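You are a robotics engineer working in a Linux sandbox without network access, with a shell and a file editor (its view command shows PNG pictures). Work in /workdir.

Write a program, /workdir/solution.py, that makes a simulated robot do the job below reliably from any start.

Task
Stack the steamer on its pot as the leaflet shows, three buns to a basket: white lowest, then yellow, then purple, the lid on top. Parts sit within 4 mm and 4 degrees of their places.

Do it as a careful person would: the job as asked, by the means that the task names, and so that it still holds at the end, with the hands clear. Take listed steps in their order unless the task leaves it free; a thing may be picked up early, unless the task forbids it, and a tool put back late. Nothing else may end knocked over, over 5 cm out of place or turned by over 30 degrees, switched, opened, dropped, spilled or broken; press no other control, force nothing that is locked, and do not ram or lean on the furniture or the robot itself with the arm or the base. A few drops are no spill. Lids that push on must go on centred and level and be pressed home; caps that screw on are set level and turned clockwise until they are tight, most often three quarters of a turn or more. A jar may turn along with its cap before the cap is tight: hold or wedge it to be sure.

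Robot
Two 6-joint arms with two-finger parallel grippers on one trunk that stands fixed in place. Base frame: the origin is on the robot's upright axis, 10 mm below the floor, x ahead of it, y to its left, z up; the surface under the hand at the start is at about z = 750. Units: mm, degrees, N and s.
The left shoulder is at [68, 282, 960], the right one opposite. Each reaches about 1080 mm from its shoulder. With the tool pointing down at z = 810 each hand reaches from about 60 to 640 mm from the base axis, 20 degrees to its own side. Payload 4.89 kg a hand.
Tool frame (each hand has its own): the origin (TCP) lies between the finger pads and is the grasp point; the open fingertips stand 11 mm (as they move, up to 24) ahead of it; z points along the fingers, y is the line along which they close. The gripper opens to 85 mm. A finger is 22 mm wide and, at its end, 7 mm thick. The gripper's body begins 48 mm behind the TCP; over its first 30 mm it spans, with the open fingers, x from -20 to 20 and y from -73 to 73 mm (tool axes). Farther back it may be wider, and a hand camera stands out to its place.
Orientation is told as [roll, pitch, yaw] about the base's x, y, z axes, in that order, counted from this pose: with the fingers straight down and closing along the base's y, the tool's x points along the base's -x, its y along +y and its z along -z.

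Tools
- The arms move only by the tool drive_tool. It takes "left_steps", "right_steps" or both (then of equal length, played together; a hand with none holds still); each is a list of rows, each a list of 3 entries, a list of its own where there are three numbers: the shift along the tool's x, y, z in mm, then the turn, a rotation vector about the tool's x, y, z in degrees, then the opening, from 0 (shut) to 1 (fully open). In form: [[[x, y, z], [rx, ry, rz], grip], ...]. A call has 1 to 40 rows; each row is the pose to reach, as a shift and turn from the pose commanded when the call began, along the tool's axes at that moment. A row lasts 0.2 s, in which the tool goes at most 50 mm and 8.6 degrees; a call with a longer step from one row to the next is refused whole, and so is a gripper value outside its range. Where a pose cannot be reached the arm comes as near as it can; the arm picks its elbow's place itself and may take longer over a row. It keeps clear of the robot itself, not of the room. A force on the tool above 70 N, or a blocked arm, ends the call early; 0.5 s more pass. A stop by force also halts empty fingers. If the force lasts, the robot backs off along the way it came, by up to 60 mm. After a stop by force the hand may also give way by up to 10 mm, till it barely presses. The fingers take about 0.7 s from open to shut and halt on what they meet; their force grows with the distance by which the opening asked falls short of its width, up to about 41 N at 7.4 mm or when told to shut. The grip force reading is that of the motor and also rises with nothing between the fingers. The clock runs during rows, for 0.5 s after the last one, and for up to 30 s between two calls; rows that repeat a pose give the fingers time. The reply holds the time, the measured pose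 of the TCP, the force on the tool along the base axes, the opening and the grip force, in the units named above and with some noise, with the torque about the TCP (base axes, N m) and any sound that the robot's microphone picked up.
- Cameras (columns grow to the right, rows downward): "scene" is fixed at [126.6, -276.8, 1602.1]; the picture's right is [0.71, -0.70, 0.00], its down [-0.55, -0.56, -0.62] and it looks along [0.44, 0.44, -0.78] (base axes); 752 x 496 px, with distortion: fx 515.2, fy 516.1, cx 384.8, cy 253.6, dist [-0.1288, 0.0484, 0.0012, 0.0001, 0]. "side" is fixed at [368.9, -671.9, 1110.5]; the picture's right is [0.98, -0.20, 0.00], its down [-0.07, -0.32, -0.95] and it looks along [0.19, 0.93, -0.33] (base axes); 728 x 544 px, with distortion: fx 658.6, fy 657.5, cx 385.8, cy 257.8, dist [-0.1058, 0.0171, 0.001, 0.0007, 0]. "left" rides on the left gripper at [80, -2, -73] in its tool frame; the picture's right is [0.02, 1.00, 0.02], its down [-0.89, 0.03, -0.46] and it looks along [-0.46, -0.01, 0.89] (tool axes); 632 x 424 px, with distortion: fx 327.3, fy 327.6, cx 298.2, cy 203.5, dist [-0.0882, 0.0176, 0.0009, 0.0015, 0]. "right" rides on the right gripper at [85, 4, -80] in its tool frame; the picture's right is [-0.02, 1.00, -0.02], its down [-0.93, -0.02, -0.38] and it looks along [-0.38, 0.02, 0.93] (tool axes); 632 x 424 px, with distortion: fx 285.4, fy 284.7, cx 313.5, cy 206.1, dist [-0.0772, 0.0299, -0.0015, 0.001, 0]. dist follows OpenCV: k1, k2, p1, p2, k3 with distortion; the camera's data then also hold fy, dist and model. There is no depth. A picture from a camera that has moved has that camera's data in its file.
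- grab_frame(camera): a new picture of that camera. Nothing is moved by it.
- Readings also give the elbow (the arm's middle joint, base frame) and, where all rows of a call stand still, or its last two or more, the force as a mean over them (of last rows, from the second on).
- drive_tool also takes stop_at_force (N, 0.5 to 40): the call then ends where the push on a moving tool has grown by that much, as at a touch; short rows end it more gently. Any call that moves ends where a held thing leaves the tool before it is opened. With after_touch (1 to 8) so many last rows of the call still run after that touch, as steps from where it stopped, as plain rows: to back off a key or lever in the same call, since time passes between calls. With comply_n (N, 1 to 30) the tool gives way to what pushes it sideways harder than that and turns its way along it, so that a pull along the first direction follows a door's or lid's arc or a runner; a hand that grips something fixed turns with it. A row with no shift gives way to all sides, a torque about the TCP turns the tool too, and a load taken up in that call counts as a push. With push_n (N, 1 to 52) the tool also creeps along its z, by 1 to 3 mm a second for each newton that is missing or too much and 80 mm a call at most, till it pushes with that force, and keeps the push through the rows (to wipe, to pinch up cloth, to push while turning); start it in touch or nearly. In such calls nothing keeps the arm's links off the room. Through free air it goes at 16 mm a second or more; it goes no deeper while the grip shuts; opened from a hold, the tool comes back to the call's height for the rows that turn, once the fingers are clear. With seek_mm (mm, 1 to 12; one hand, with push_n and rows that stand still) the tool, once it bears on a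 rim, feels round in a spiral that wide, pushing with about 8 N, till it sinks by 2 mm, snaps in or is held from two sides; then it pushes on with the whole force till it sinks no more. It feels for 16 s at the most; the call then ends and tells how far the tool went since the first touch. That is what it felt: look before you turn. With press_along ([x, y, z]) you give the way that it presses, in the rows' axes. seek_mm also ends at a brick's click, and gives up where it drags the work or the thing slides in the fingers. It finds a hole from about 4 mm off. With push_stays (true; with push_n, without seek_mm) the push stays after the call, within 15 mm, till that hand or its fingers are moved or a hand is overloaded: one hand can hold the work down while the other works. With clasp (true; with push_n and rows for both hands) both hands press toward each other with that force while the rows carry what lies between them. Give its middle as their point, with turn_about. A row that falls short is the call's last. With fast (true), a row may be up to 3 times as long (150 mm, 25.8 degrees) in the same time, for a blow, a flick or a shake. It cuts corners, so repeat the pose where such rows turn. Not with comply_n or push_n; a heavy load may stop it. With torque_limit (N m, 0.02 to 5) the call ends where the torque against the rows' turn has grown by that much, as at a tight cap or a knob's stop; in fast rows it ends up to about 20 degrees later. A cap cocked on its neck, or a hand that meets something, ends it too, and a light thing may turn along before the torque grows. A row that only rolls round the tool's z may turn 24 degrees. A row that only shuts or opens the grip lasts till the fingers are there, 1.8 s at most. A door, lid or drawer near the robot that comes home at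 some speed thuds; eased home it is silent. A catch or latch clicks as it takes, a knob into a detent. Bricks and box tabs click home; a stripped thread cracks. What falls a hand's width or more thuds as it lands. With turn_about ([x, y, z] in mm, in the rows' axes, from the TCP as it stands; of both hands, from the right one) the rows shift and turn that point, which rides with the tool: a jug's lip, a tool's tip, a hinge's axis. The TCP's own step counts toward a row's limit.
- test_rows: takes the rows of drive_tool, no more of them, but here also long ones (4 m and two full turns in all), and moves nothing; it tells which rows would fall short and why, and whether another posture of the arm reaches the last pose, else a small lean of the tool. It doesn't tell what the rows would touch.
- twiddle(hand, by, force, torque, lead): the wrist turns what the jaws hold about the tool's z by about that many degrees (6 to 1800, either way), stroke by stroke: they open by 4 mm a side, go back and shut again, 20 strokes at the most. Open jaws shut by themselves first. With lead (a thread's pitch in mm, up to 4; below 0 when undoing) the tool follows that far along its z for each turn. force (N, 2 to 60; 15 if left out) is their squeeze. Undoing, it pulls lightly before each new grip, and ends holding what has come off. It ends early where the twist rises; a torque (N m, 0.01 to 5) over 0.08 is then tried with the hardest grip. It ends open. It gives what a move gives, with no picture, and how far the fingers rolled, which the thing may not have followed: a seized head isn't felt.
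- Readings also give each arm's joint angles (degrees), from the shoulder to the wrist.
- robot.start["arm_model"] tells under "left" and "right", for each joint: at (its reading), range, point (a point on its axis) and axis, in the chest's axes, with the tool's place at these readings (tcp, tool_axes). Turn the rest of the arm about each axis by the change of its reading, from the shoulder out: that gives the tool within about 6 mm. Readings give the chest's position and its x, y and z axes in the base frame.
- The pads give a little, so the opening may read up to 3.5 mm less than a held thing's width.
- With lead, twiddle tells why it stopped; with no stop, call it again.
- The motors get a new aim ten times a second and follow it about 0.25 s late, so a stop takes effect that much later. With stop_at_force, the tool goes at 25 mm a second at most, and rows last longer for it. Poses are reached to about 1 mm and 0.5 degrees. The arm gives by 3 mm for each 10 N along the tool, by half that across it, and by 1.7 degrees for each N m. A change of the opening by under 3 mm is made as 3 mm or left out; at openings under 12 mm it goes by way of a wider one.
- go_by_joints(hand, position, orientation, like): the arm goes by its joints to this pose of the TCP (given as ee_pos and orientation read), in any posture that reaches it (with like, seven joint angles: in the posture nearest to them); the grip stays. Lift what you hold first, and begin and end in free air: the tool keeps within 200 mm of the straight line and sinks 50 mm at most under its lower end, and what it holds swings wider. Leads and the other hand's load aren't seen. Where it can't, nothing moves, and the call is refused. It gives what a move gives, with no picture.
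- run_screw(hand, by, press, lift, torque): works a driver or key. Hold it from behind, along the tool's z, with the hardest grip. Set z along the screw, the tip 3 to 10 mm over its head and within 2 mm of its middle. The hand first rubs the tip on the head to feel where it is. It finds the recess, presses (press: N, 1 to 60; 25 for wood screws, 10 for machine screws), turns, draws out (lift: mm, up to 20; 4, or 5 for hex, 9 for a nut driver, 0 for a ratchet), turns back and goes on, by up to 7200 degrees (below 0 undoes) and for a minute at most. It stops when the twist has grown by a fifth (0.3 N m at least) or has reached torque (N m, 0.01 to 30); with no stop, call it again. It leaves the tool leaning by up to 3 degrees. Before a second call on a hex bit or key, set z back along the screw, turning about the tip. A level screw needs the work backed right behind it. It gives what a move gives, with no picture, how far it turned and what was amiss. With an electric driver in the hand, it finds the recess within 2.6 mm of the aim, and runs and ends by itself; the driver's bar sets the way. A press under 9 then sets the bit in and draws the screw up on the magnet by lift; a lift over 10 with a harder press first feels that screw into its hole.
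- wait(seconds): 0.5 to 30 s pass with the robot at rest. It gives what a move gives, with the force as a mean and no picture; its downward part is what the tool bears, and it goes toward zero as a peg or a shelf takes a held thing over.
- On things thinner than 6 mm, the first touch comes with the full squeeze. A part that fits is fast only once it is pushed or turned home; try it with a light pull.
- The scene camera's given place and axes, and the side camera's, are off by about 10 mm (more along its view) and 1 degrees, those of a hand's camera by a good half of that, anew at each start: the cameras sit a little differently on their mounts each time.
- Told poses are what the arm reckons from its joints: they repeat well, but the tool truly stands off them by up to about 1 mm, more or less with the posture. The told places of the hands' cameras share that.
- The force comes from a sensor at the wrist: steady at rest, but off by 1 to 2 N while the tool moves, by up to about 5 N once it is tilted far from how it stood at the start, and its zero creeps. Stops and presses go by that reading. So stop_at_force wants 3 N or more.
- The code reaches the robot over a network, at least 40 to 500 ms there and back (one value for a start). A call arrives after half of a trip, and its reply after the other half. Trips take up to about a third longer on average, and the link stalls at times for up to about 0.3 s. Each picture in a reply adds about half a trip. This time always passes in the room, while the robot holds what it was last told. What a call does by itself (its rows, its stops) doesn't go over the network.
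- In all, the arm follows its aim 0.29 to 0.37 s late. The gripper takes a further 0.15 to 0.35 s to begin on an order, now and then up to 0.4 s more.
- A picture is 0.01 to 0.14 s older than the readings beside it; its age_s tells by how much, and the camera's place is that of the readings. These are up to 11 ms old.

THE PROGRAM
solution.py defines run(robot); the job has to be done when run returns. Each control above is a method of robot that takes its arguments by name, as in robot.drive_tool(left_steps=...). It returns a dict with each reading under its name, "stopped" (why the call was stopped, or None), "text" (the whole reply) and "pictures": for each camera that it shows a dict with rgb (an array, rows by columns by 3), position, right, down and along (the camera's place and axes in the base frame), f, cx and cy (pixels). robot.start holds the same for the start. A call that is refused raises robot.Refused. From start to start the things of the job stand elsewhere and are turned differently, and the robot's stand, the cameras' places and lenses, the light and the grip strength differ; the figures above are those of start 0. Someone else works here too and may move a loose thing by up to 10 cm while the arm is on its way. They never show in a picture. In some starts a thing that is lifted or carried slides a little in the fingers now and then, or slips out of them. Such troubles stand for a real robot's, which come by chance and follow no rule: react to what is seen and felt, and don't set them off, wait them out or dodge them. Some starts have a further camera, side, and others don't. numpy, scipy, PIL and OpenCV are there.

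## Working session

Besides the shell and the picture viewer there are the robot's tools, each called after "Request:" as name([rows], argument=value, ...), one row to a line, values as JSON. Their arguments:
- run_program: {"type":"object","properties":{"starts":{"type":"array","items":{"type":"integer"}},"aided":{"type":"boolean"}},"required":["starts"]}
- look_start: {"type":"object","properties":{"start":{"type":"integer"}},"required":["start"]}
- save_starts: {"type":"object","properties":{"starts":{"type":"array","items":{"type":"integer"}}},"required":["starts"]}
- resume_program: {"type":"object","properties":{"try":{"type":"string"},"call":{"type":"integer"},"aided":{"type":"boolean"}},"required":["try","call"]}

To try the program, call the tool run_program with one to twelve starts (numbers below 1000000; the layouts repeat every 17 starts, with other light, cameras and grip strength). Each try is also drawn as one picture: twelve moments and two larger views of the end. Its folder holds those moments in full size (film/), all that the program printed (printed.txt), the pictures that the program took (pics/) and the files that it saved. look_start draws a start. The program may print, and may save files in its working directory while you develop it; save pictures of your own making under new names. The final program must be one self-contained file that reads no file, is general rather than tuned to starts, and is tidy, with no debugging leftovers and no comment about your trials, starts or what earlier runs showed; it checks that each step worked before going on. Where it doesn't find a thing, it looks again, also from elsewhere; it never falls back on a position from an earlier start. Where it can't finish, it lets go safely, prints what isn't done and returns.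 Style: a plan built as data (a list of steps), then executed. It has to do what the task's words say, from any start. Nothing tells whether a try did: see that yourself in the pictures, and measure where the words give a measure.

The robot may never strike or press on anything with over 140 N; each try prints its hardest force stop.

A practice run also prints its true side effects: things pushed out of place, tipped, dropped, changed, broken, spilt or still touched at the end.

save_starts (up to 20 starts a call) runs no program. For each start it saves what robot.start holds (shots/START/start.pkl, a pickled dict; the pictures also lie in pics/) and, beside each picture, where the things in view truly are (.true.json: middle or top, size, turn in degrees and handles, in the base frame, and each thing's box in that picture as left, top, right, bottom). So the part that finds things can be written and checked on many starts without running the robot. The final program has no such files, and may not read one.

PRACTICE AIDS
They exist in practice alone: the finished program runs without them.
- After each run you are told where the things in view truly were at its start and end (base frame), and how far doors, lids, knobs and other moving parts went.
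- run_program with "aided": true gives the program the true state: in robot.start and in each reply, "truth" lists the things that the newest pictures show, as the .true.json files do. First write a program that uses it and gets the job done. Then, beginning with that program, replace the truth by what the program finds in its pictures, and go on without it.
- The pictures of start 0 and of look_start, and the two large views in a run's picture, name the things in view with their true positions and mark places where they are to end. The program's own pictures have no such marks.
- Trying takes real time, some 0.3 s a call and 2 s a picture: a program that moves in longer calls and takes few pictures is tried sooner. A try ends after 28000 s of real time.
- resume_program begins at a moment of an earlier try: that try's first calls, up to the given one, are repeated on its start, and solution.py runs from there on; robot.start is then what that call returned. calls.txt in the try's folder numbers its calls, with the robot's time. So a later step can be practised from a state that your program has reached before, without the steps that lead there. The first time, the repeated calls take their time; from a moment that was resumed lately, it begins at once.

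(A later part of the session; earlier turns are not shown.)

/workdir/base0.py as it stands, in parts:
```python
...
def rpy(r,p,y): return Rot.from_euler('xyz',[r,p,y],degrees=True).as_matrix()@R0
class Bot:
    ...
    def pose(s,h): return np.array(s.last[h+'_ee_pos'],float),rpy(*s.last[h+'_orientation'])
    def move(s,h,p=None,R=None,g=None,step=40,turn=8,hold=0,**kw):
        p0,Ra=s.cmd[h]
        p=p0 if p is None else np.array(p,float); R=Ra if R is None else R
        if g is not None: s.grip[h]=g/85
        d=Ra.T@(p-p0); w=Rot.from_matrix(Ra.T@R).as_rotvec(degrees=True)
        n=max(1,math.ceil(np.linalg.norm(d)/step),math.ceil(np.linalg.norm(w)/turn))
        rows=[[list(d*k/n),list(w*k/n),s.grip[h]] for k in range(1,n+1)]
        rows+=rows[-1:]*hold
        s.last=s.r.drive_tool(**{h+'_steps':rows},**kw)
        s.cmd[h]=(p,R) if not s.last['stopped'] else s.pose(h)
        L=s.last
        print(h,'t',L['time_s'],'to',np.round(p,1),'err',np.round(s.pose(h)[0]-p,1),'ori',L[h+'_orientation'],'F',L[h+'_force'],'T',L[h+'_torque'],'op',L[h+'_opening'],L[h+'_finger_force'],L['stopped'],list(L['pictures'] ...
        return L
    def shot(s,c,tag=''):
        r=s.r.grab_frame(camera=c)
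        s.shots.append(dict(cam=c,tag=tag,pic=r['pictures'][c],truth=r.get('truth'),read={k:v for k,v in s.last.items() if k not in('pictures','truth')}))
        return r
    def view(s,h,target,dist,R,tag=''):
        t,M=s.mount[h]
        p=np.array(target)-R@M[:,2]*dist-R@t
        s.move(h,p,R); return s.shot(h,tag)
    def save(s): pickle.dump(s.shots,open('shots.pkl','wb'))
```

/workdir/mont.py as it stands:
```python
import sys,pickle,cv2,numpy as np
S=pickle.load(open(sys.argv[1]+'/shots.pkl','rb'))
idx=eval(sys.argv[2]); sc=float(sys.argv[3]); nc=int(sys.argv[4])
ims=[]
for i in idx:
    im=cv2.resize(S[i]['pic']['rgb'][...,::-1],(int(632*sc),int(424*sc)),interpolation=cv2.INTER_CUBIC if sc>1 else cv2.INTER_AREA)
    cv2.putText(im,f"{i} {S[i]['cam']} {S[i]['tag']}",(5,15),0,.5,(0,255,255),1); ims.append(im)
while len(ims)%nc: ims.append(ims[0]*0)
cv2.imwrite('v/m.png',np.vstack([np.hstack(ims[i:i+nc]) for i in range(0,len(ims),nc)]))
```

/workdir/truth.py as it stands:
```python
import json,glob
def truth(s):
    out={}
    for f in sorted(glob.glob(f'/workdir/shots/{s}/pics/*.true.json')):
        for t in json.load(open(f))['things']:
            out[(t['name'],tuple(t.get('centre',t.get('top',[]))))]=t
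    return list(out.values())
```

View /workdir/v/m.png

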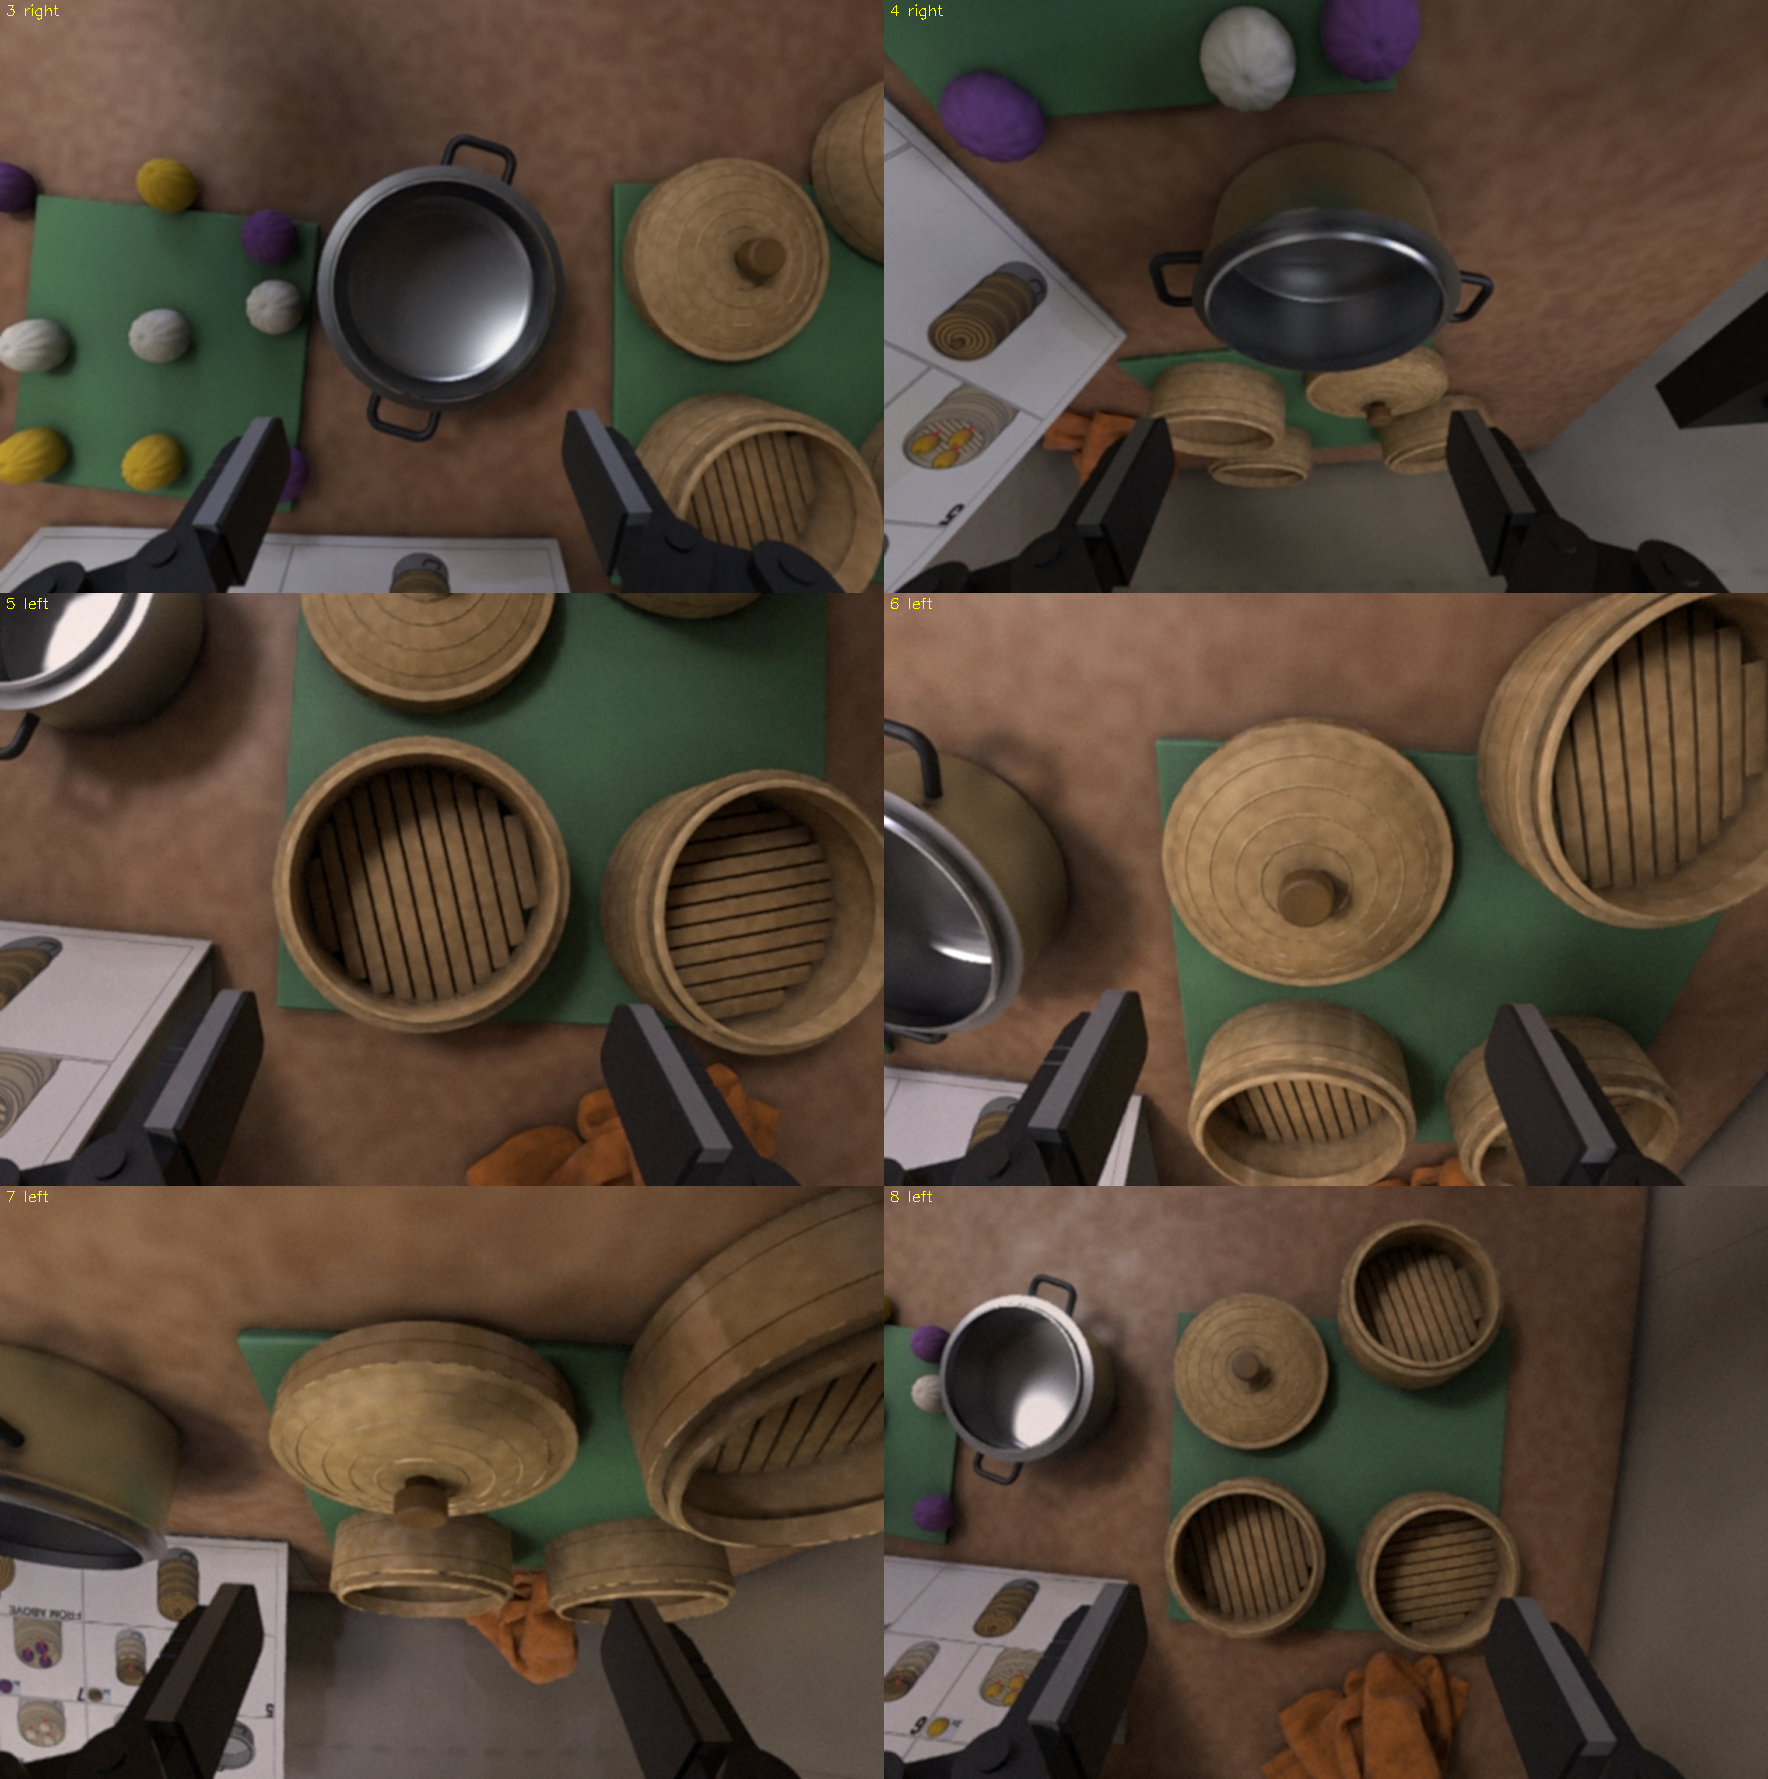

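Request:
save_starts(starts=[17,19,21,34,36,38,1007,50001,777777])

```text
shots/17: start.pkl, pics/000_scene.true.json, pics/000_right.true.json, pics/000_left.true.json, pics/000_side.true.json
shots/19: start.pkl, pics/000_scene.true.json, pics/000_right.true.json, pics/000_left.true.json, pics/000_side.true.json
shots/21: start.pkl, pics/000_scene.true.json, pics/000_right.true.json, pics/000_left.true.json, pics/000_side.true.json
shots/34: start.pkl, pics/000_scene.true.json, pics/000_right.true.json, pics/000_left.true.json, pics/000_side.true.json
shots/36: start.pkl, pics/000_scene.true.json, pics/000_right.true.json, pics/000_left.true.json, pics/000_side.true.json
shots/38: start.pkl, pics/000_scene.true.json, pics/000_right.true.json, pics/000_left.true.json, pics/000_side.true.json
shots/1007: start.pkl, pics/000_scene.true.json, pics/000_right.true.json, pics/000_left.true.json, pics/000_side.true.json
shots/50001: start.pkl, pics/000_scene.true.json, pics/000_right.true.json, pics/000_left.true.json, pics/000_side.true.json
shots/777777: start.pkl, pics/000_scene.true.json, pics/000_right.true.json, pics/000_left.true.json, pics/000_side.true.json
```

```bash
cd /workdir; python3 -c "
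from truth import truth
import pickle
for s in [0,17,34,2,19,36,4,21,38,1007,50001,777777]:
    T=truth(s); d=pickle.load(open(f'shots/{s}/start.pkl','rb'))
    print('--',s,s%17,list(d['pictures']),d['left_ee_pos'],d['left_orientation'],d['right_ee_pos'],d['chest position'])
    print('  ',' '.join('%s(%d,%d,%d|%d y%d t%d)'%(t['name'][-3:],*t['centre'],t['size'][0],t['yaw'],t['tilt']) for t in sorted(T,key=lambda t:t['name']) if 'steamer' in t['name']))
    B=[t for t in T if 'frozen' in t['name']]
    print('  ',' '.join('%s(%d,%d%s)'%(t['name'][7],*t['centre'][:2],' t%d'%t['tilt'] if t['tilt'] else '') for t in B))
"; pip list 2>/dev/null | head -40
```

```text
-- 0 0 ['scene', 'right', 'left', 'side'] [597.8, 318.3, 1108.0] [0.1, 0.0, -0.1] [578.0, -140.4, 1031.5] [-0.0, 0.1, 960.1]
   ket(743,553,787|151 y101 t0) ket(485,524,786|151 y-159 t6) ket(734,367,787|151 y15 t0) lid(554,364,785|151 y-143 t0) pot(571,146,787|155 y-108 t0)
   w(602,-69) w(609,-171) w(582,22) y(485,-64 t14) y(701,-79) y(695,-176) p(483,-202) p(529,18) p(711,20)
-- 17 0 ['scene', 'right', 'left', 'side'] [595.7, 321.2, 1080.3] [0.0, 0.0, 0.0] [593.3, -236.5, 1099.3] [0.1, 0.2, 960.0]
   ket(742,553,787|151 y101 t0) ket(485,524,786|151 y-159 t6) ket(734,367,787|151 y15 t0) lid(554,364,785|151 y-143 t0) pot(571,146,787|155 y-108 t0)
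   w(602,-69) w(609,-171) w(582,22) y(485,-63 t14) y(701,-79) y(695,-176) p(483,-202) p(529,19) p(711,21)
-- 34 0 ['scene', 'right', 'left', 'side'] [501.0, 331.0, 1037.8] [0.0, 0.0, 0.0] [537.7, -159.2, 1107.7] [-0.1, 0.1, 959.9]
   ket(743,553,787|151 y101 t0) ket(485,524,786|151 y-159 t6) ket(734,367,787|151 y15 t0) lid(554,364,785|151 y-143 t0) pot(571,146,787|155 y-108 t0)
   w(602,-69) w(609,-171) w(582,22) y(485,-64 t14) y(701,-79) y(695,-176) p(483,-202) p(529,18) p(711,20)
-- 2 2 ['scene', 'right', 'left', 'side'] [643.3, 270.2, 1035.1] [0.0, -0.1, 0.0] [598.0, -324.8, 1074.9] [0.2, -0.1, 960.1]
   ket(1104,265,777|154 y166 t0) ket(989,394,777|154 y-32 t0) ket(860,264,777|154 y26 t0) lid(1007,129,775|154 y133 t0) pot(811,58,777|158 y-115 t0)
   w(688,-18) w(711,-315) w(762,-224) y(606,-228) y(556,-127) y(787,-129) p(518,-194) p(676,-134) p(733,-92)
-- 19 2 ['scene', 'right', 'left', 'side'] [645.1, 258.1, 1093.0] [0.1, 0.0, -0.1] [670.0, -291.0, 1059.4] [0.0, 0.1, 960.0]
   ket(1104,265,777|154 y166 t0) ket(989,394,777|154 y-32 t0) ket(860,264,777|154 y26 t0) lid(1007,129,775|154 y133 t0) pot(811,58,777|158 y-115 t0)
   w(688,-18) w(711,-315) w(762,-224) y(606,-228) y(556,-127) y(787,-129) p(518,-194) p(676,-134) p(733,-92)
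-- 36 2 ['scene', 'right', 'left', 'side'] [523.5, 200.2, 1101.0] [0.0, 0.0, 0.0] [675.9, -343.9, 1053.9] [-0.1, -0.0, 960.0]
   ket(1104,265,777|154 y166 t0) ket(989,394,777|154 y-32 t0) ket(860,264,777|154 y26 t0) lid(1007,129,775|154 y133 t0) pot(811,58,777|158 y-115 t0)
   w(688,-18) w(711,-315) w(762,-224) y(606,-228) y(556,-127) y(787,-129) p(518,-194) p(676,-134) p(733,-92)
-- 4 4 ['scene', 'right', 'left', 'side'] [503.6, 246.8, 1117.6] [0.0, 0.0, 0.0] [500.2, -252.1, 1098.7] [0.1, -0.1, 959.9]
   ket(865,309,788|161 y15 t0) ket(924,510,788|161 y-139 t0) ket(1020,222,788|161 y-56 t0) lid(1124,387,786|161 y-111 t0) pot(818,145,788|165 y-144 t0)
   w(517,95) w(555,-174 t18) w(773,-88) y(717,-143) y(719,-18) y(673,-201) p(511,-109 t18) p(693,-86) p(630,-55)
-- 21 4 ['scene', 'right', 'left', 'side'] [672.6, 388.1, 1069.7] [0.0, 0.0, 0.0] [504.9, -242.9, 1097.4] [-0.0, 0.2, 960.1]
   ket(865,309,788|161 y15 t0) ket(924,510,788|161 y-139 t0) ket(1020,222,788|161 y-56 t0) lid(1124,387,786|161 y-111 t0) pot(818,145,788|165 y-144 t0)
   w(517,95) w(555,-174 t18) w(773,-88) y(717,-143) y(719,-18) y(673,-201) p(511,-109 t18) p(693,-86) p(630,-55)
-- 38 4 ['scene', 'right', 'left', 'side'] [619.6, 279.3, 1110.4] [0.0, 0.1, 0.0] [528.9, -184.4, 1078.7] [0.0, 0.2, 960.0]
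   ket(865,309,788|161 y15 t0) ket(924,510,788|161 y-139 t0) ket(1020,222,788|161 y-56 t0) lid(1124,387,786|161 y-111 t0) pot(818,145,788|165 y-144 t0)
   w(517,95) w(555,-174 t18) w(773,-88) y(717,-143) y(719,-18) y(673,-201) p(511,-109 t18) p(693,-86) p(630,-55)
-- 1007 4 ['scene', 'right', 'left', 'side'] [676.5, 373.7, 1044.0] [-0.1, 0.1, 0.1] [638.0, -231.4, 1015.9] [-0.1, -0.2, 960.1]
   ket(865,309,788|161 y15 t0) ket(924,510,788|161 y-139 t0) ket(1020,222,788|161 y-56 t0) lid(1124,387,786|161 y-111 t0) pot(818,145,788|165 y-144 t0)
   w(517,95) w(555,-174 t18) w(773,-88) y(717,-143) y(719,-18) y(673,-201) p(511,-109 t18) p(693,-86) p(630,-55)
-- 50001 4 ['scene', 'right', 'left', 'side'] [546.2, 270.4, 1064.6] [0.0, 0.2, 0.0] [523.0, -201.6, 1062.3] [0.1, -0.0, 960.0]
   ket(865,309,788|161 y15 t0) ket(924,510,788|161 y-139 t0) ket(1020,222,788|161 y-56 t0) lid(1124,387,786|161 y-111 t0) pot(818,145,788|165 y-144 t0)
   w(517,95) w(555,-174 t18) w(773,-88) y(717,-143) y(719,-18) y(673,-201) p(511,-109 t18) p(693,-86) p(630,-55)
-- 777777 10 ['scene', 'right', 'left', 'side'] [505.5, 242.3, 1043.7] [0.0, 0.0, 0.0] [601.6, -167.2, 1041.2] [-0.0, -0.0, 960.1]
   ket(773,541,785|162 y-148 t0) ket(509,542,783|162 y105 t4) ket(799,329,785|162 y-15 t0) lid(607,336,783|162 y-122 t0) pot(636,125,786|166 y-90 t0)
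   w(438,-48) w(740,-68) w(522,-154) y(507,-101) y(682,-223) y(612,-167) p(662,-17) p(503,-249 t20) p(711,-139)
```

```bash
cd /workdir; cat > cam0.py <<'E'
import numpy as np,cv2
class Cam:
    def __init__(s,p):
        s.rgb=p['rgb']; s.t=np.array(p['position'],float)
        M=np.array([p['right'],p['down'],p['along']],float).T
        u,_,v=np.linalg.svd(M); s.R=u@v
        s.K=np.array([[p['f'],0,p['cx']],[0,p.get('fy',p['f']),p['cy']],[0,0,1]]); s.d=np.array(p.get('dist',np.zeros(5)),float)
    def proj(s,P):
        P=np.asarray(P,float); q=(P-s.t)@s.R
        x=q[...,0]/q[...,2]; y=q[...,1]/q[...,2]; r=x*x+y*y; k1,k2,p1,p2,k3=s.d
        g=1+r*(k1+r*(k2+r*k3))
        return np.stack([s.K[0,0]*(x*g+2*p1*x*y+p2*(r+2*x*x))+s.K[0,2],s.K[1,1]*(y*g+p1*(r+2*y*y)+2*p2*x*y)+s.K[1,2]],-1)
    def norm(s,uv):
        return cv2.undistortPointsIter(np.asarray(uv,float).reshape(-1,1,2),s.K,s.d,None,None,(3,30,1e-9)).reshape(-1,2)
    def rays(s,uv):
        n=s.norm(uv); d=np.c_[n,np.ones(len(n))]@s.R.T
        return d/np.linalg.norm(d,axis=1)[:,None]
    def at(s,uv,z):
        d=s.rays(uv); return s.t+d*((z-s.t[2])/d[:,2])[:,None]
    def sample(s,P,img=None):
        uv=s.proj(P).astype(np.float32)
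        return cv2.remap(s.rgb if img is None else img,uv[...,0],uv[...,1],cv2.INTER_CUBIC)
def tri(cams,uvs):
    A=0;b=0
    for c,uv in zip(cams,uvs):
        d=c.rays(uv); M=np.eye(3)-d[:,:,None]*d[:,None,:]; A=A+M; b=b+M@c.t
    return np.linalg.solve(A,b[...,None])[...,0]
E
python3 -c "
from cam0 import *
import pickle
S=pickle.load(open('runs/002_start0/shots.pkl','rb'))
a,b=Cam(S[1]['pic']),Cam(S[2]['pic'])
f=lambda x,y:[631-x/2,423-(y%848)/2]
print(tri([a,b],[[f(580,655),f(435,465),f(712,188),f(157,215),f(108,573)],[f(937,1492),f(827,1303),f(1137,1037),f(565,1045),f(453,1418)]]).round())
"
```

```text
[[ 791.  -75.  790.]
 [ 833.  -24.  862.]
 [ 878. -129.  947.]
 [ 883.   72.  944.]
 [ 812.  125.  821.]]
```

```bash
cd /workdir; python3 - <<'E'
s=open('base0.py').read()
s=s.replace("if not s.last['stopped'] else s.pose(h)","if not s.last['stopped'] and np.linalg.norm(s.pose(h)[0]-p)<4 else s.pose(h)")
s=s.replace(",L['stopped'],list(L['pictures']))",",L['stopped'],[(k,v) for k,v in L.items() if not k.startswith(('left_','right_','chest','time','text','truth','pictures','stopped')) and 'allow' not in k])")
open('base0.py','w').write(s)
E
cat base0.py > solution.py; cat >> solution.py <<'E'
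def run(robot):
    b=Bot(robot)
    b.move('right',[450,-350,1050],rpy(0,0,0))
    b.move('left',[650,175,1000],rpy(0,-32,0))
    for t in ([835,175,860],[880,72,938],[878,-28,938],[833,-24,860],[835,75,860],[880,172,938]):
        b.view('left',t,140,rpy(0,-32,0),'leaf')
    b.move('left',[650,175,1000],rpy(0,-32,0))
    for T,d in (([640,440,790],330),):
        for r,p,y in ((0,0,0),(0,25,0),(0,0,70),(0,0,-70),(0,-20,0),(0,10,140)):
            b.view('left',T,d,rpy(r,p,y),'cal')
    b.move('left',None,rpy(0,0,0))
    for T in ([734,367,800],[554,364,790],[571,146,815]):
        for r,p,y,d in ((0,27,0,210),(0,-25,-60,220),(0,-5,60,200)):
            b.view('left',T,d,rpy(r,p,y),'part')
    b.move('left',[550,350,1150],rpy(0,-60,0)); b.shot('left','room')
    b.move('left',[550,100,1150],rpy(0,-60,0)); b.shot('left','room')
    b.move('left',[550,100,1050],rpy(0,-60,0)); b.shot('left','room')
    b.save()
E
```

```text
(no output)
```

Request:
run_program(starts=[0])

```text
start 0: the program ran to its end; ended at 76 s after 52 calls; force stops 0; side effects: none; picture: runs/004_start0/film.png
truly, at the start (base frame, mm): steamer pot middle [571.0, 146.0, 787.0], turned -108.0 degrees; bamboo steamer basket middle [743.0, 553.0, 787.0], turned 101.0 degrees; frozen white bun middle [602.0, -69.0, 772.0], turned -79.0 degrees; frozen white bun middle [609.0, -171.0, 772.0], turned -3.0 degrees; frozen white bun middle [582.0, 22.0, 772.0], turned 179.0 degrees; bamboo steamer basket middle [485.0, 524.0, 786.0], turned -159.0 degrees; frozen yellow bun middle [485.0, -64.0, 768.0], turned -52.0 degrees; frozen yellow bun middle [701.0, -79.0, 772.0], turned 97.0 degrees; frozen yellow bun middle [695.0, -176.0, 772.0], turned -27.0 degrees;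 bamboo steamer basket middle [734.0, 367.0, 787.0], turned 15.0 degrees; frozen purple bun middle [483.0, -202.0, 765.0], turned -72.0 degrees; frozen purple bun middle [529.0, 18.0, 772.0], turned 35.0 degrees; frozen purple bun middle [711.0, 20.0, 772.0], turned -91.0 degrees; bamboo steamer lid middle [554.0, 364.0, 785.0], turned -143.0 degrees; green bun board middle [619.0, -78.0, 754.0], turned -97.0 degrees; tea towel middle [664.0, -332.0, 774.0], its own corners [[639.0, -256.0, 751.0], [594.0, -329.0, 761.0], [715.0, -391.0, 773.0], [662.0, -386.0, 819.0]], 15% lying open
truly, at the end (base frame, mm): steamer pot middle [571.0, 146.0, 787.0], turned -108.0 degrees; bamboo steamer basket middle [743.0, 553.0, 787.0], turned 101.0 degrees; frozen white bun middle [602.0, -69.0, 772.0], turned -79.0 degrees; frozen white bun middle [609.0, -171.0, 772.0], turned -3.0 degrees; frozen white bun middle [582.0, 22.0, 772.0], turned 179.0 degrees; bamboo steamer basket middle [485.0, 524.0, 786.0], turned -159.0 degrees; frozen yellow bun middle [485.0, -64.0, 768.0], turned -52.0 degrees; frozen yellow bun middle [701.0, -79.0, 772.0], turned 97.0 degrees; frozen yellow bun middle [695.0, -176.0, 772.0], turned -27.0 degrees; bamboo steamer basket middle [734.0, 367.0, 787.0], turned 15.0 degrees; frozen purple bun middle [483.0, -202.0, 765.0], turned -72.0 degrees; frozen purple bun middle [529.0, 18.0, 772.0], turned 35.0 degrees; frozen purple bun middle [711.0, 20.0, 772.0], turned -91.0 degrees; bamboo steamer lid middle [554.0, 364.0, 785.0], turned -143.0 degrees; tea towel middle [664.0, -332.0, 774.0], its own corners [[639.0, -256.0, 751.0], [594.0, -329.0, 761.0], [715.0, -391.0, 773.0], [662.0, -386.0, 819.0]], 15% lying open; green bun board middle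 [619.0, -78.0, 754.0], turned -97.0 degrees
444.3 1020.2] err [-1.1  0.2 -0. ] ori [0.0, 25.0, 0.1] F [-0.3, 0.4, -0.7] T [-0.07, 0.02, 0.05] op 85.1 0.0 None []
left t 23.6 to [ 610.9  372.8 1010. ] err [-0.3  0.3 -0.2] ori [0.2, 0.2, 70.0] F [0.7, 0.7, -0.1] T [-0.11, 0.13, 0.0] op 85.1 0.2 None []
left t 28.1 to [ 619.1  510.1 1010. ] err [-0.4  0.8  0.5] ori [-0.3, -0.1, -70.1] F [0.0, 0.3, 0.3] T [-0.05, 0.0, 0.0] op 85.1 0.1 None []
left t 31.1 to [496.1 444.3 971.7] err [-0.5  0.2  0.6] ori [0.0, -20.0, 0.2] F [1.2, 1.3, 0.4] T [-0.18, 0.18, -0.08] op 85.1 0.0 None []
left t 35.7 to [ 663.1  415.  1019.3] err [ 0.1  0.4 -0.3] ori [0.0, 9.8, 140.0] F [-0.4, 0.4, 0.3] T [-0.07, -0.07, -0.01] op 85.1 0.1 None []
left t 40.3 to [ 663.1  415.  1019.3] err [-0.8 -0.1 -0. ] ori [-0.1, 0.0, -0.2] F [0.6, 1.2, -0.1] T [-0.18, 0.09, 0.0] op 85.1 0.0 None []
left t 41.9 to [769.8 370.4 909.2] err [-0.3  0.3  0.2] ori [0.1, 27.0, -0.1] F [-0.4, 1.1, -0.4] T [-0.16, 0.0, 0.1] op 85.1 0.1 None []
left t 44.9 to [701.  431.  901.5] err [-0.3  0.3  0.5] ori [0.2, -24.9, -60.0] F [-0.2, 1.2, -0.4] T [-0.17, -0.08, -0.06] op 85.1 0.1 None []
left t 49.0 to [720.1 349.5 903.1] err [-0.2  0.8 -0.4] ori [0.0, -5.3, 60.0] F [0.3, 1.1, 0.3] T [-0.16, 0.05, 0.0] op 85.1 0.0 None []
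left t 51.8 to [589.8 367.4 899.2] err [-0.5 -0.3  0.4] ori [-0.1, 27.1, -0.1] F [-0.3, 1.2, -0.5] T [-0.14, 0.02, 0.1] op 85.1 0.1 None []
left t 54.9 to [521.  428.  891.5] err [-0.5  0.2  0.2] ori [0.2, -25.0, -60.1] F [-0.4, 1.5, 0.0] T [-0.2, -0.09, -0.08] op 85.1 0.0 None []
left t 59.2 to [540.1 346.5 893.1] err [-0.6  0.5 -0.1] ori [0.2, -5.0, 60.1] F [0.2, 1.3, 0.1] T [-0.18, 0.04, 0.0] op 85.1 0.1 None []
left t 62.0 to [606.8 149.4 924.2] err [-0.4  0.2 -0.4] ori [0.3, 27.1, 0.1] F [-0.2, 1.0, -0.9] T [-0.13, 0.06, 0.09] op 85.1 0.0 None []
left t 65.0 to [538.  210.  916.5] err [-0.2  0.3  1. ] ori [0.3, -24.9, -59.9] F [-0.1, 0.8, -0.4] T [-0.12, -0.07, -0.06] op 85.1 0.0 None []
left t 69.2 to [557.1 128.5 918.1] err [-0.1  0.2 -0.4] ori [0.1, -5.0, 60.2] F [0.6, 0.6, 0.0] T [-0.1, 0.09, 0.01] op 85.1 0.1 None []
left t 72.2 to [ 550.  350. 1150.] err [-0.9  0.4  0.1] ori [0.0, -59.8, -0.1] F [0.1, 0.9, 1.0] T [-0.06, 0.07, -0.14] op 85.1 0.1 None []
left t 74.6 to [ 550.  100. 1150.] err [-0.3  0.   0. ] ori [0.0, -59.8, 0.1] F [0.2, 1.0, 1.3] T [-0.08, 0.12, -0.15] op 85.1 0.1 None []
left t 76.2 to [ 550.  100. 1050.] err [-0.4  0.2  0.4] ori [-0.2, -59.9, 0.1] F [0.2, 0.5, 2.0] T [-0.03, 0.19, -0.07] op 85.1 0.0 None []
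```

```bash
cd /workdir; cat > ba0.py <<'E'
from cam0 import *
import pickle,itertools
from scipy.optimize import least_squares
from scipy.spatial.transform import Rotation as Rot
S=pickle.load(open('runs/004_start0/shots.pkl','rb'))
C=[Cam(s['pic']) for s in S]
# leaflet plane from features
sift=cv2.SIFT_create(contrastThreshold=0.02)
F=[sift.detectAndCompute(cv2.cvtColor(c.rgb,cv2.COLOR_RGB2GRAY),None) for c in C[:6]]
P=[]
for i,j in [(1,2),(2,3),(3,4),(4,0),(0,5),(1,4)]:
    m=[a for a,b in cv2.BFMatcher().knnMatch(F[i][1],F[j][1],k=2) if a.distance<.6*b.distance]
    u=np.array([F[i][0][a.queryIdx].pt for a in m]);v=np.array([F[j][0][a.trainIdx].pt for a in m])
    k=np.linalg.norm(u-v,axis=1)>50;u=u[k];v=v[k]
    X=tri([C[i],C[j]],[u,v]); e=np.linalg.norm(C[i].proj(X)-u,axis=1)
    k=(e<3)&(abs((X-[833,0,862])@[-.87,0,.49])<12)
    P+=list(X[k])
P=np.array(P); o=P.mean(0); n=np.linalg.svd(P-o)[2][2]; n*=np.sign(n[2]); print(len(P),o,n,np.std((P-o)@n))
ex=np.cross([0,0,1],n); ex/=np.linalg.norm(ex); ey=np.cross(ex,n)
ims=[]
for c,t in zip(C,([835,175,860],[880,72,938],[878,-28,938],[833,-24,860],[835,75,860],[880,172,938])):
    t=np.array(t,float); t-=n*((t-o)@n)
    g=(np.arange(560)-280)/7
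    im=c.sample(t+g[None,:,None]*ex+(g[:,None,None]-5)*ey)
    ims.append(np.clip(im*1.4,0,255).astype(np.uint8)[...,::-1])
cv2.imwrite('v/m.png',np.vstack([np.hstack([ims[5],ims[1],ims[2]]),np.hstack([ims[0],ims[4],ims[3]])]))
E
python3 ba0.py
```

```text
673 [845.0167704   51.85776888 889.98256987] [-0.86506901  0.0313681   0.5006712 ] 0.54528977150832
```

View /workdir/v/m.png

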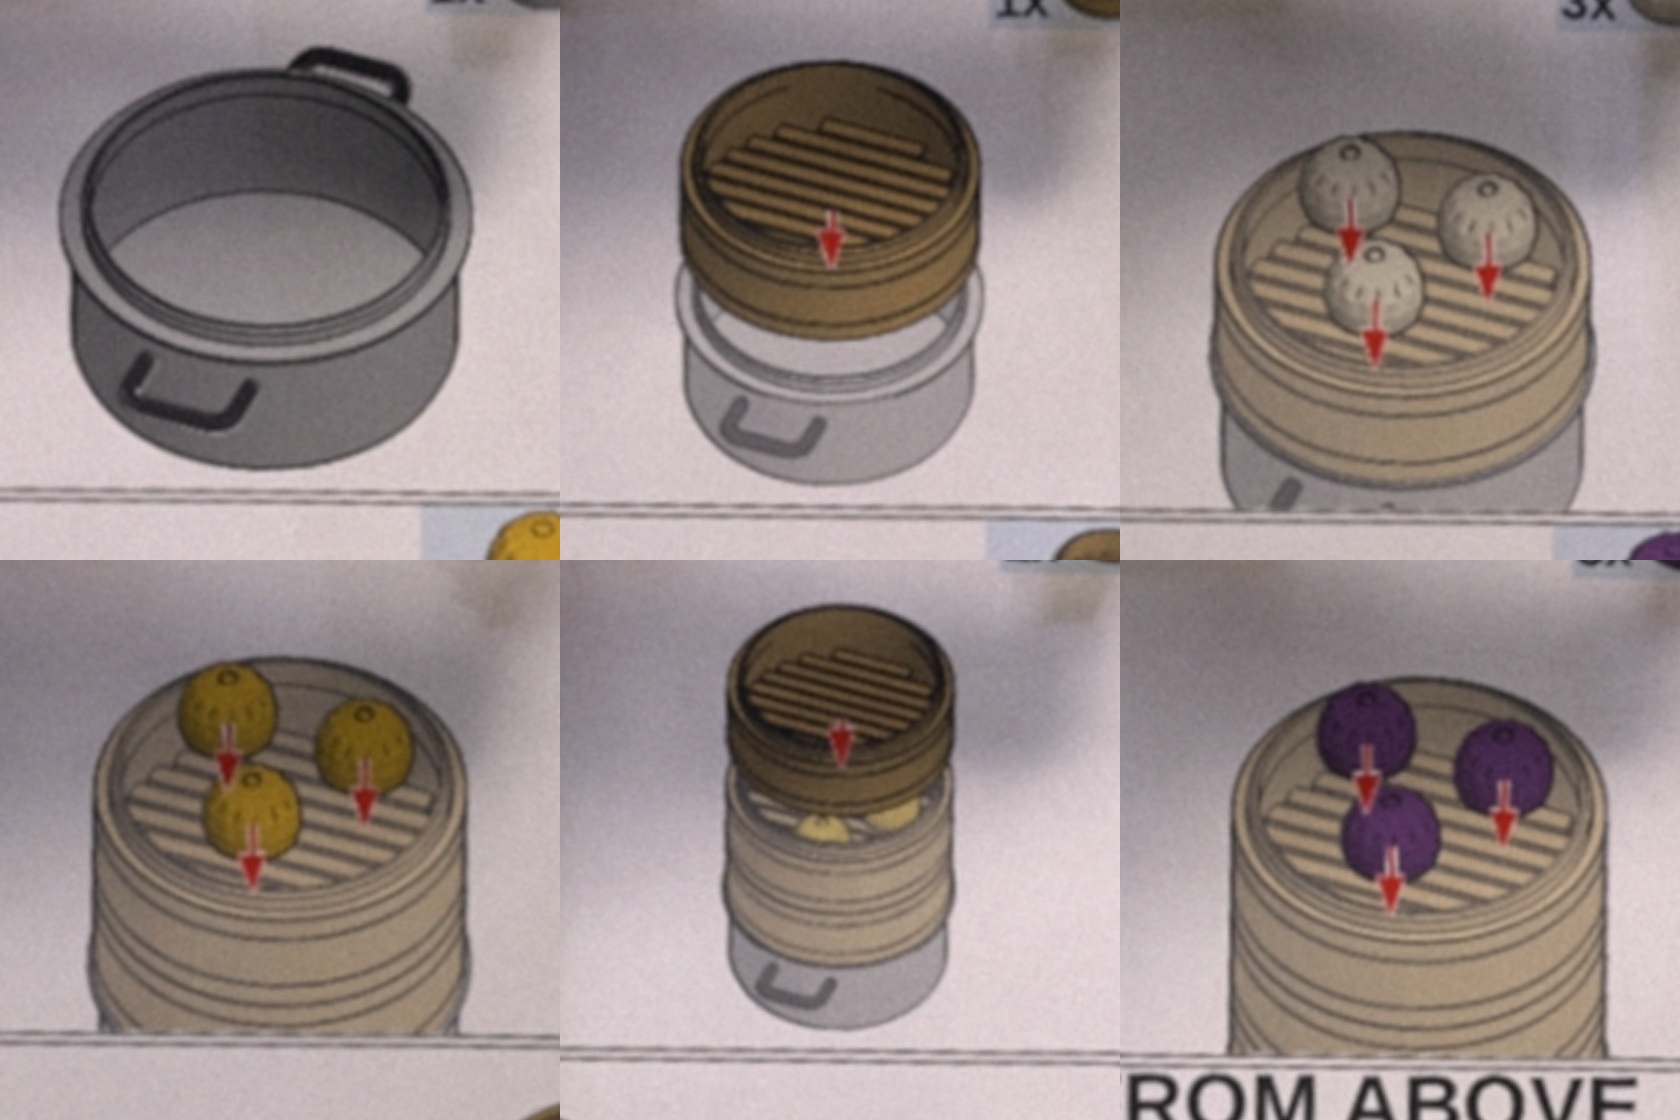

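```bash
cd /workdir; cat base0.py > solution.py; cat >> solution.py <<'E'
def run(robot):
    b=Bot(robot)
    b.move('right',[450,-350,1050],rpy(0,0,0))
    for h,T in (('left',[470,220,750]),('right',[450,-150,750])):
        for r,p,y,d in ((0,25,0,300),(0,0,0,300),(0,0,80,300),(0,20,150,300),(0,25,80,300),(0,25,0,420),(0,0,-80,300),(0,25,-80,300),(20,15,0,300),(-20,15,0,300)):
            b.view(h,T,d,rpy(r,p,y),'cal')
        b.move(h,[500,450 if h=='left' else -350,1050],rpy(0,0,0))
    # basket pinch on its robot-side wall
    c=np.array([734,367.]); R=rpy(0,0,0); off=np.array([0,67.5])
    b.move('left',[*(c+off),880],R,g=40); b.shot('left','pre')
    b.move('left',[*(c+off),806],R,stop_at_force=8); b.shot('left','at')
    b.move('left',g=0,hold=3); b.shot('left','shut')
    b.move('left',[*(c+off),900],hold=3); b.shot('left','up')
    b.move('left',[600,200,1100],rpy(-70,0,0),hold=3); r=b.shot('left','tilt')
    t=[t for t in r['truth'] if 'basket' in t['name'] and t['centre'][2]>900][0]; print(t)
    b.move('right',[560,-150,1100],rpy(0,-60,80))
    b.view('right',t['centre'],240,rpy(0,-80,80),'under')
    b.view('right',t['centre'],260,rpy(0,-50,80),'under')
    b.move('right',[500,-250,1050],rpy(0,0,0))
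    p=np.array([571,146.])
    b.move('left',[*(p+off),900],R,hold=3); r=b.shot('left','over')
    t=[t for t in r['truth'] if 'basket' in t['name'] and t['centre'][2]>830][0]; print(t)
    b.view('right',[571,146,830],230,rpy(0,-45,70),'side')
    b.move('left',[*(p+off),855],R,stop_at_force=5,step=3); r=b.shot('right','down')
    t=[t for t in r['truth'] if 'basket' in t['name'] and t['centre'][2]>830][0]; print(t)
    b.move('left',g=35,hold=3)
    b.move('left',[*(p+off),960]); r=b.shot('right','free')
    t=[t for t in r['truth'] if 'basket' in t['name'] and t['centre'][2]>830][0]; print(t)
    b.save()
    print(' '*3000)
E
```

```text
(no output)
```

Request:
run_program(starts=[0], aided=true)

```text
start 0: the program ran to its end; ended at 100 s after 68 calls; force stops 0; side effects: none; picture: runs/005_start0/film.png
truly, at the start (base frame, mm): steamer pot middle [571.0, 146.0, 787.0], turned -108.0 degrees; bamboo steamer basket middle [743.0, 553.0, 787.0], turned 101.0 degrees; frozen white bun middle [602.0, -69.0, 772.0], turned -79.0 degrees; frozen white bun middle [609.0, -171.0, 772.0], turned -3.0 degrees; frozen white bun middle [582.0, 22.0, 772.0], turned 179.0 degrees; bamboo steamer basket middle [485.0, 524.0, 786.0], turned -159.0 degrees; frozen yellow bun middle [485.0, -64.0, 768.0], turned -52.0 degrees; frozen yellow bun middle [701.0, -79.0, 772.0], turned 97.0 degrees; frozen yellow bun middle [695.0, -176.0, 772.0], turned -27.0 degrees; bamboo steamer basket middle [734.0, 367.0, 787.0], turned 15.0 degrees; frozen purple bun middle [483.0, -202.0, 765.0], turned -72.0 degrees; frozen purple bun middle [529.0, 18.0, 772.0], turned 35.0 degrees; frozen purple bun middle [711.0, 20.0, 772.0], turned -91.0 degrees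; bamboo steamer lid middle [554.0, 364.0, 785.0], turned -143.0 degrees; green bun board middle [619.0, -78.0, 754.0], turned -97.0 degrees; tea towel middle [664.0, -332.0, 774.0], its own corners [[639.0, -256.0, 751.0], [594.0, -329.0, 761.0], [715.0, -391.0, 773.0], [662.0, -386.0, 819.0]], 15% lying open
truly, at the end (base frame, mm): steamer pot middle [571.0, 146.0, 787.0], turned -108.0 degrees; bamboo steamer basket middle [743.0, 553.0, 787.0], turned 101.0 degrees; frozen white bun middle [602.0, -69.0, 772.0], turned -79.0 degrees; frozen white bun middle [609.0, -171.0, 772.0], turned -3.0 degrees; frozen white bun middle [582.0, 22.0, 772.0], turned 179.0 degrees; bamboo steamer basket middle [485.0, 524.0, 786.0], turned -159.0 degrees; frozen yellow bun middle [485.0, -64.0, 768.0], turned -52.0 degrees; frozen yellow bun middle [701.0, -79.0, 772.0], turned 97.0 degrees; frozen yellow bun middle [695.0, -176.0, 772.0], turned -27.0 degrees; bamboo steamer basket middle [571.0, 146.0, 845.0], turned 15.0 degrees; frozen purple bun middle [483.0, -202.0, 765.0], turned -72.0 degrees; frozen purple bun middle [529.0, 18.0, 772.0], turned 35.0 degrees; frozen purple bun middle [711.0, 20.0, 772.0], turned -91.0 degrees; bamboo steamer lid middle [554.0, 364.0, 785.0], turned -143.0 degrees; green bun board middle [619.0, -78.0, 754.0], turned -97.0 degrees; bun steamer leaflet middle [864.0, 22.0, 883.0], turned -92.0 degrees
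```

```bash
cd /workdir; tail -n +23 runs/005_start0/printed.txt | cut -c1-260 | grep -v '^ *$'; python3 mont.py runs/005_start0 "[20,22,23,25,26,27,28,29,30]" 1 3
```

```text
right t 61.0 to [ 500. -350. 1050.] err [-0.1  0.1  0. ] ori [0.2, -0.1, 0.1] F [-0.2, 0.1, 0.2] T [-0.02, -0.02, -0.01] op 85.1 0.2 None []
left t 63.5 to [734.  434.5 880. ] err [-0.6 -0.2 -0.6] ori [0.2, 0.3, 0.1] F [-0.3, 1.0, 0.2] T [-0.17, -0.05, 0.0] op 40.3 0.1 None []
left t 67.5 to [734.  434.5 806. ] err [-0.6  0.2  0. ] ori [0.2, 0.2, 0.1] F [0.5, 1.0, 0.2] T [-0.15, 0.08, 0.01] op 40.3 0.0 None []
left t 69.8 to [734.  434.5 806. ] err [-0.6  0.3  0.2] ori [0.3, 0.2, 0.1] F [0.6, 1.3, 0.5] T [-0.06, 0.07, 0.01] op 10.9 41.0 None []
left t 72.0 to [734.  434.5 900. ] err [-0.8  0.  -0.4] ori [0.3, 0.2, 0.1] F [0.2, 0.9, -1.3] T [-0.07, 0.05, 0.0] op 10.9 40.5 None []
left t 75.5 to [ 600.  200. 1100.] err [ 0.3  0.7 -0.1] ori [-69.7, 0.0, 0.1] F [-1.8, 1.1, -1.7] T [-0.16, -0.18, 0.12] op 10.9 41.0 None []
{'name': 'bamboo steamer basket', 'centre': [601.0, 161.0, 1160.0], 'size': [151.0, 151.0, 57.0], 'yaw': 5.0, 'tilt': 71, 'foot_top_z': [1065.0, 1256.0]}
right t 79.0 to [ 560. -150. 1100.] err [0.1 0.6 0. ] ori [-0.1, -59.9, 80.0] F [-0.2, 0.7, -3.2] T [0.39, -0.07, 0.05] op 85.1 0.0 None []
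right t 81.0 to [ 584.4   20.3 1179.2] err [-0.1  0.1 -0.6] ori [0.6, -79.8, 79.5] F [-0.2, 1.2, -4.0] T [0.58, -0.08, 0.06] op 85.1 0.1 None []
right t 83.0 to [ 586.4   29.6 1253.5] err [-0.6 -0.6  0. ] ori [0.1, -50.0, 79.9] F [-0.6, 0.9, -2.2] T [0.18, -0.08, -0.01] op 85.1 0.1 None []
right t 86.4 to [ 500. -250. 1050.] err [-0.4 -0.2 -0.7] ori [0.1, -0.1, -0.1] F [-0.1, 0.3, 0.1] T [-0.03, -0.03, 0.0] op 85.1 0.1 None []
left t 89.6 to [571.  213.5 900. ] err [-0.3  0.2  0. ] ori [0.0, -0.1, 0.2] F [-0.3, 0.4, -0.5] T [0.0, -0.04, 0.02] op 10.9 40.4 None []
{'name': 'bamboo steamer basket', 'centre': [571.0, 143.0, 883.0], 'size': [151.0, 151.0, 57.0], 'yaw': 14.0, 'tilt': 2, 'foot_top_z': [852.0, 914.0]}
right t 92.8 to [545.8  53.4 923. ] err [-0.6  0.4 -0.3] ori [0.1, -45.0, 69.9] F [0.2, 0.4, -1.8] T [0.18, -0.03, 0.08] op 85.1 0.1 None []
left t 96.3 to [571.  213.5 855. ] err [-0.2  1.2 13.5] ori [0.1, -0.1, 0.1] F [0.0, 1.2, -0.3] T [0.04, -0.02, 0.01] op 10.9 41.0 stopped in row 13 (left hand): the force on the tool changed by as much as was asked; the commanded pose now lies on the row's li
{'name': 'bamboo steamer basket', 'centre': [571.0, 144.0, 852.0], 'size': [151.0, 151.0, 57.0], 'yaw': 14.0, 'tilt': 2, 'foot_top_z': [820.0, 883.0]}
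left t 98.7 to [570.8 214.7 868.5] err [-0.4 -0.7  0.4] ori [0.0, -0.1, 0.1] F [0.3, 0.3, 0.3] T [-0.05, 0.05, 0.01] op 35.6 0.1 None []
left t 100.1 to [571.  213.5 960. ] err [ 0.  -0.4  0.5] ori [0.0, -0.2, 0.1] F [0.3, 1.0, -0.6] T [-0.14, 0.05, 0.0] op 35.6 0.1 None []
{'name': 'bamboo steamer basket', 'centre': [571.0, 146.0, 845.0], 'size': [151.0, 151.0, 57.0], 'yaw': 15.0, 'tilt': 0, 'foot_top_z': [816.0, 873.0]}
```

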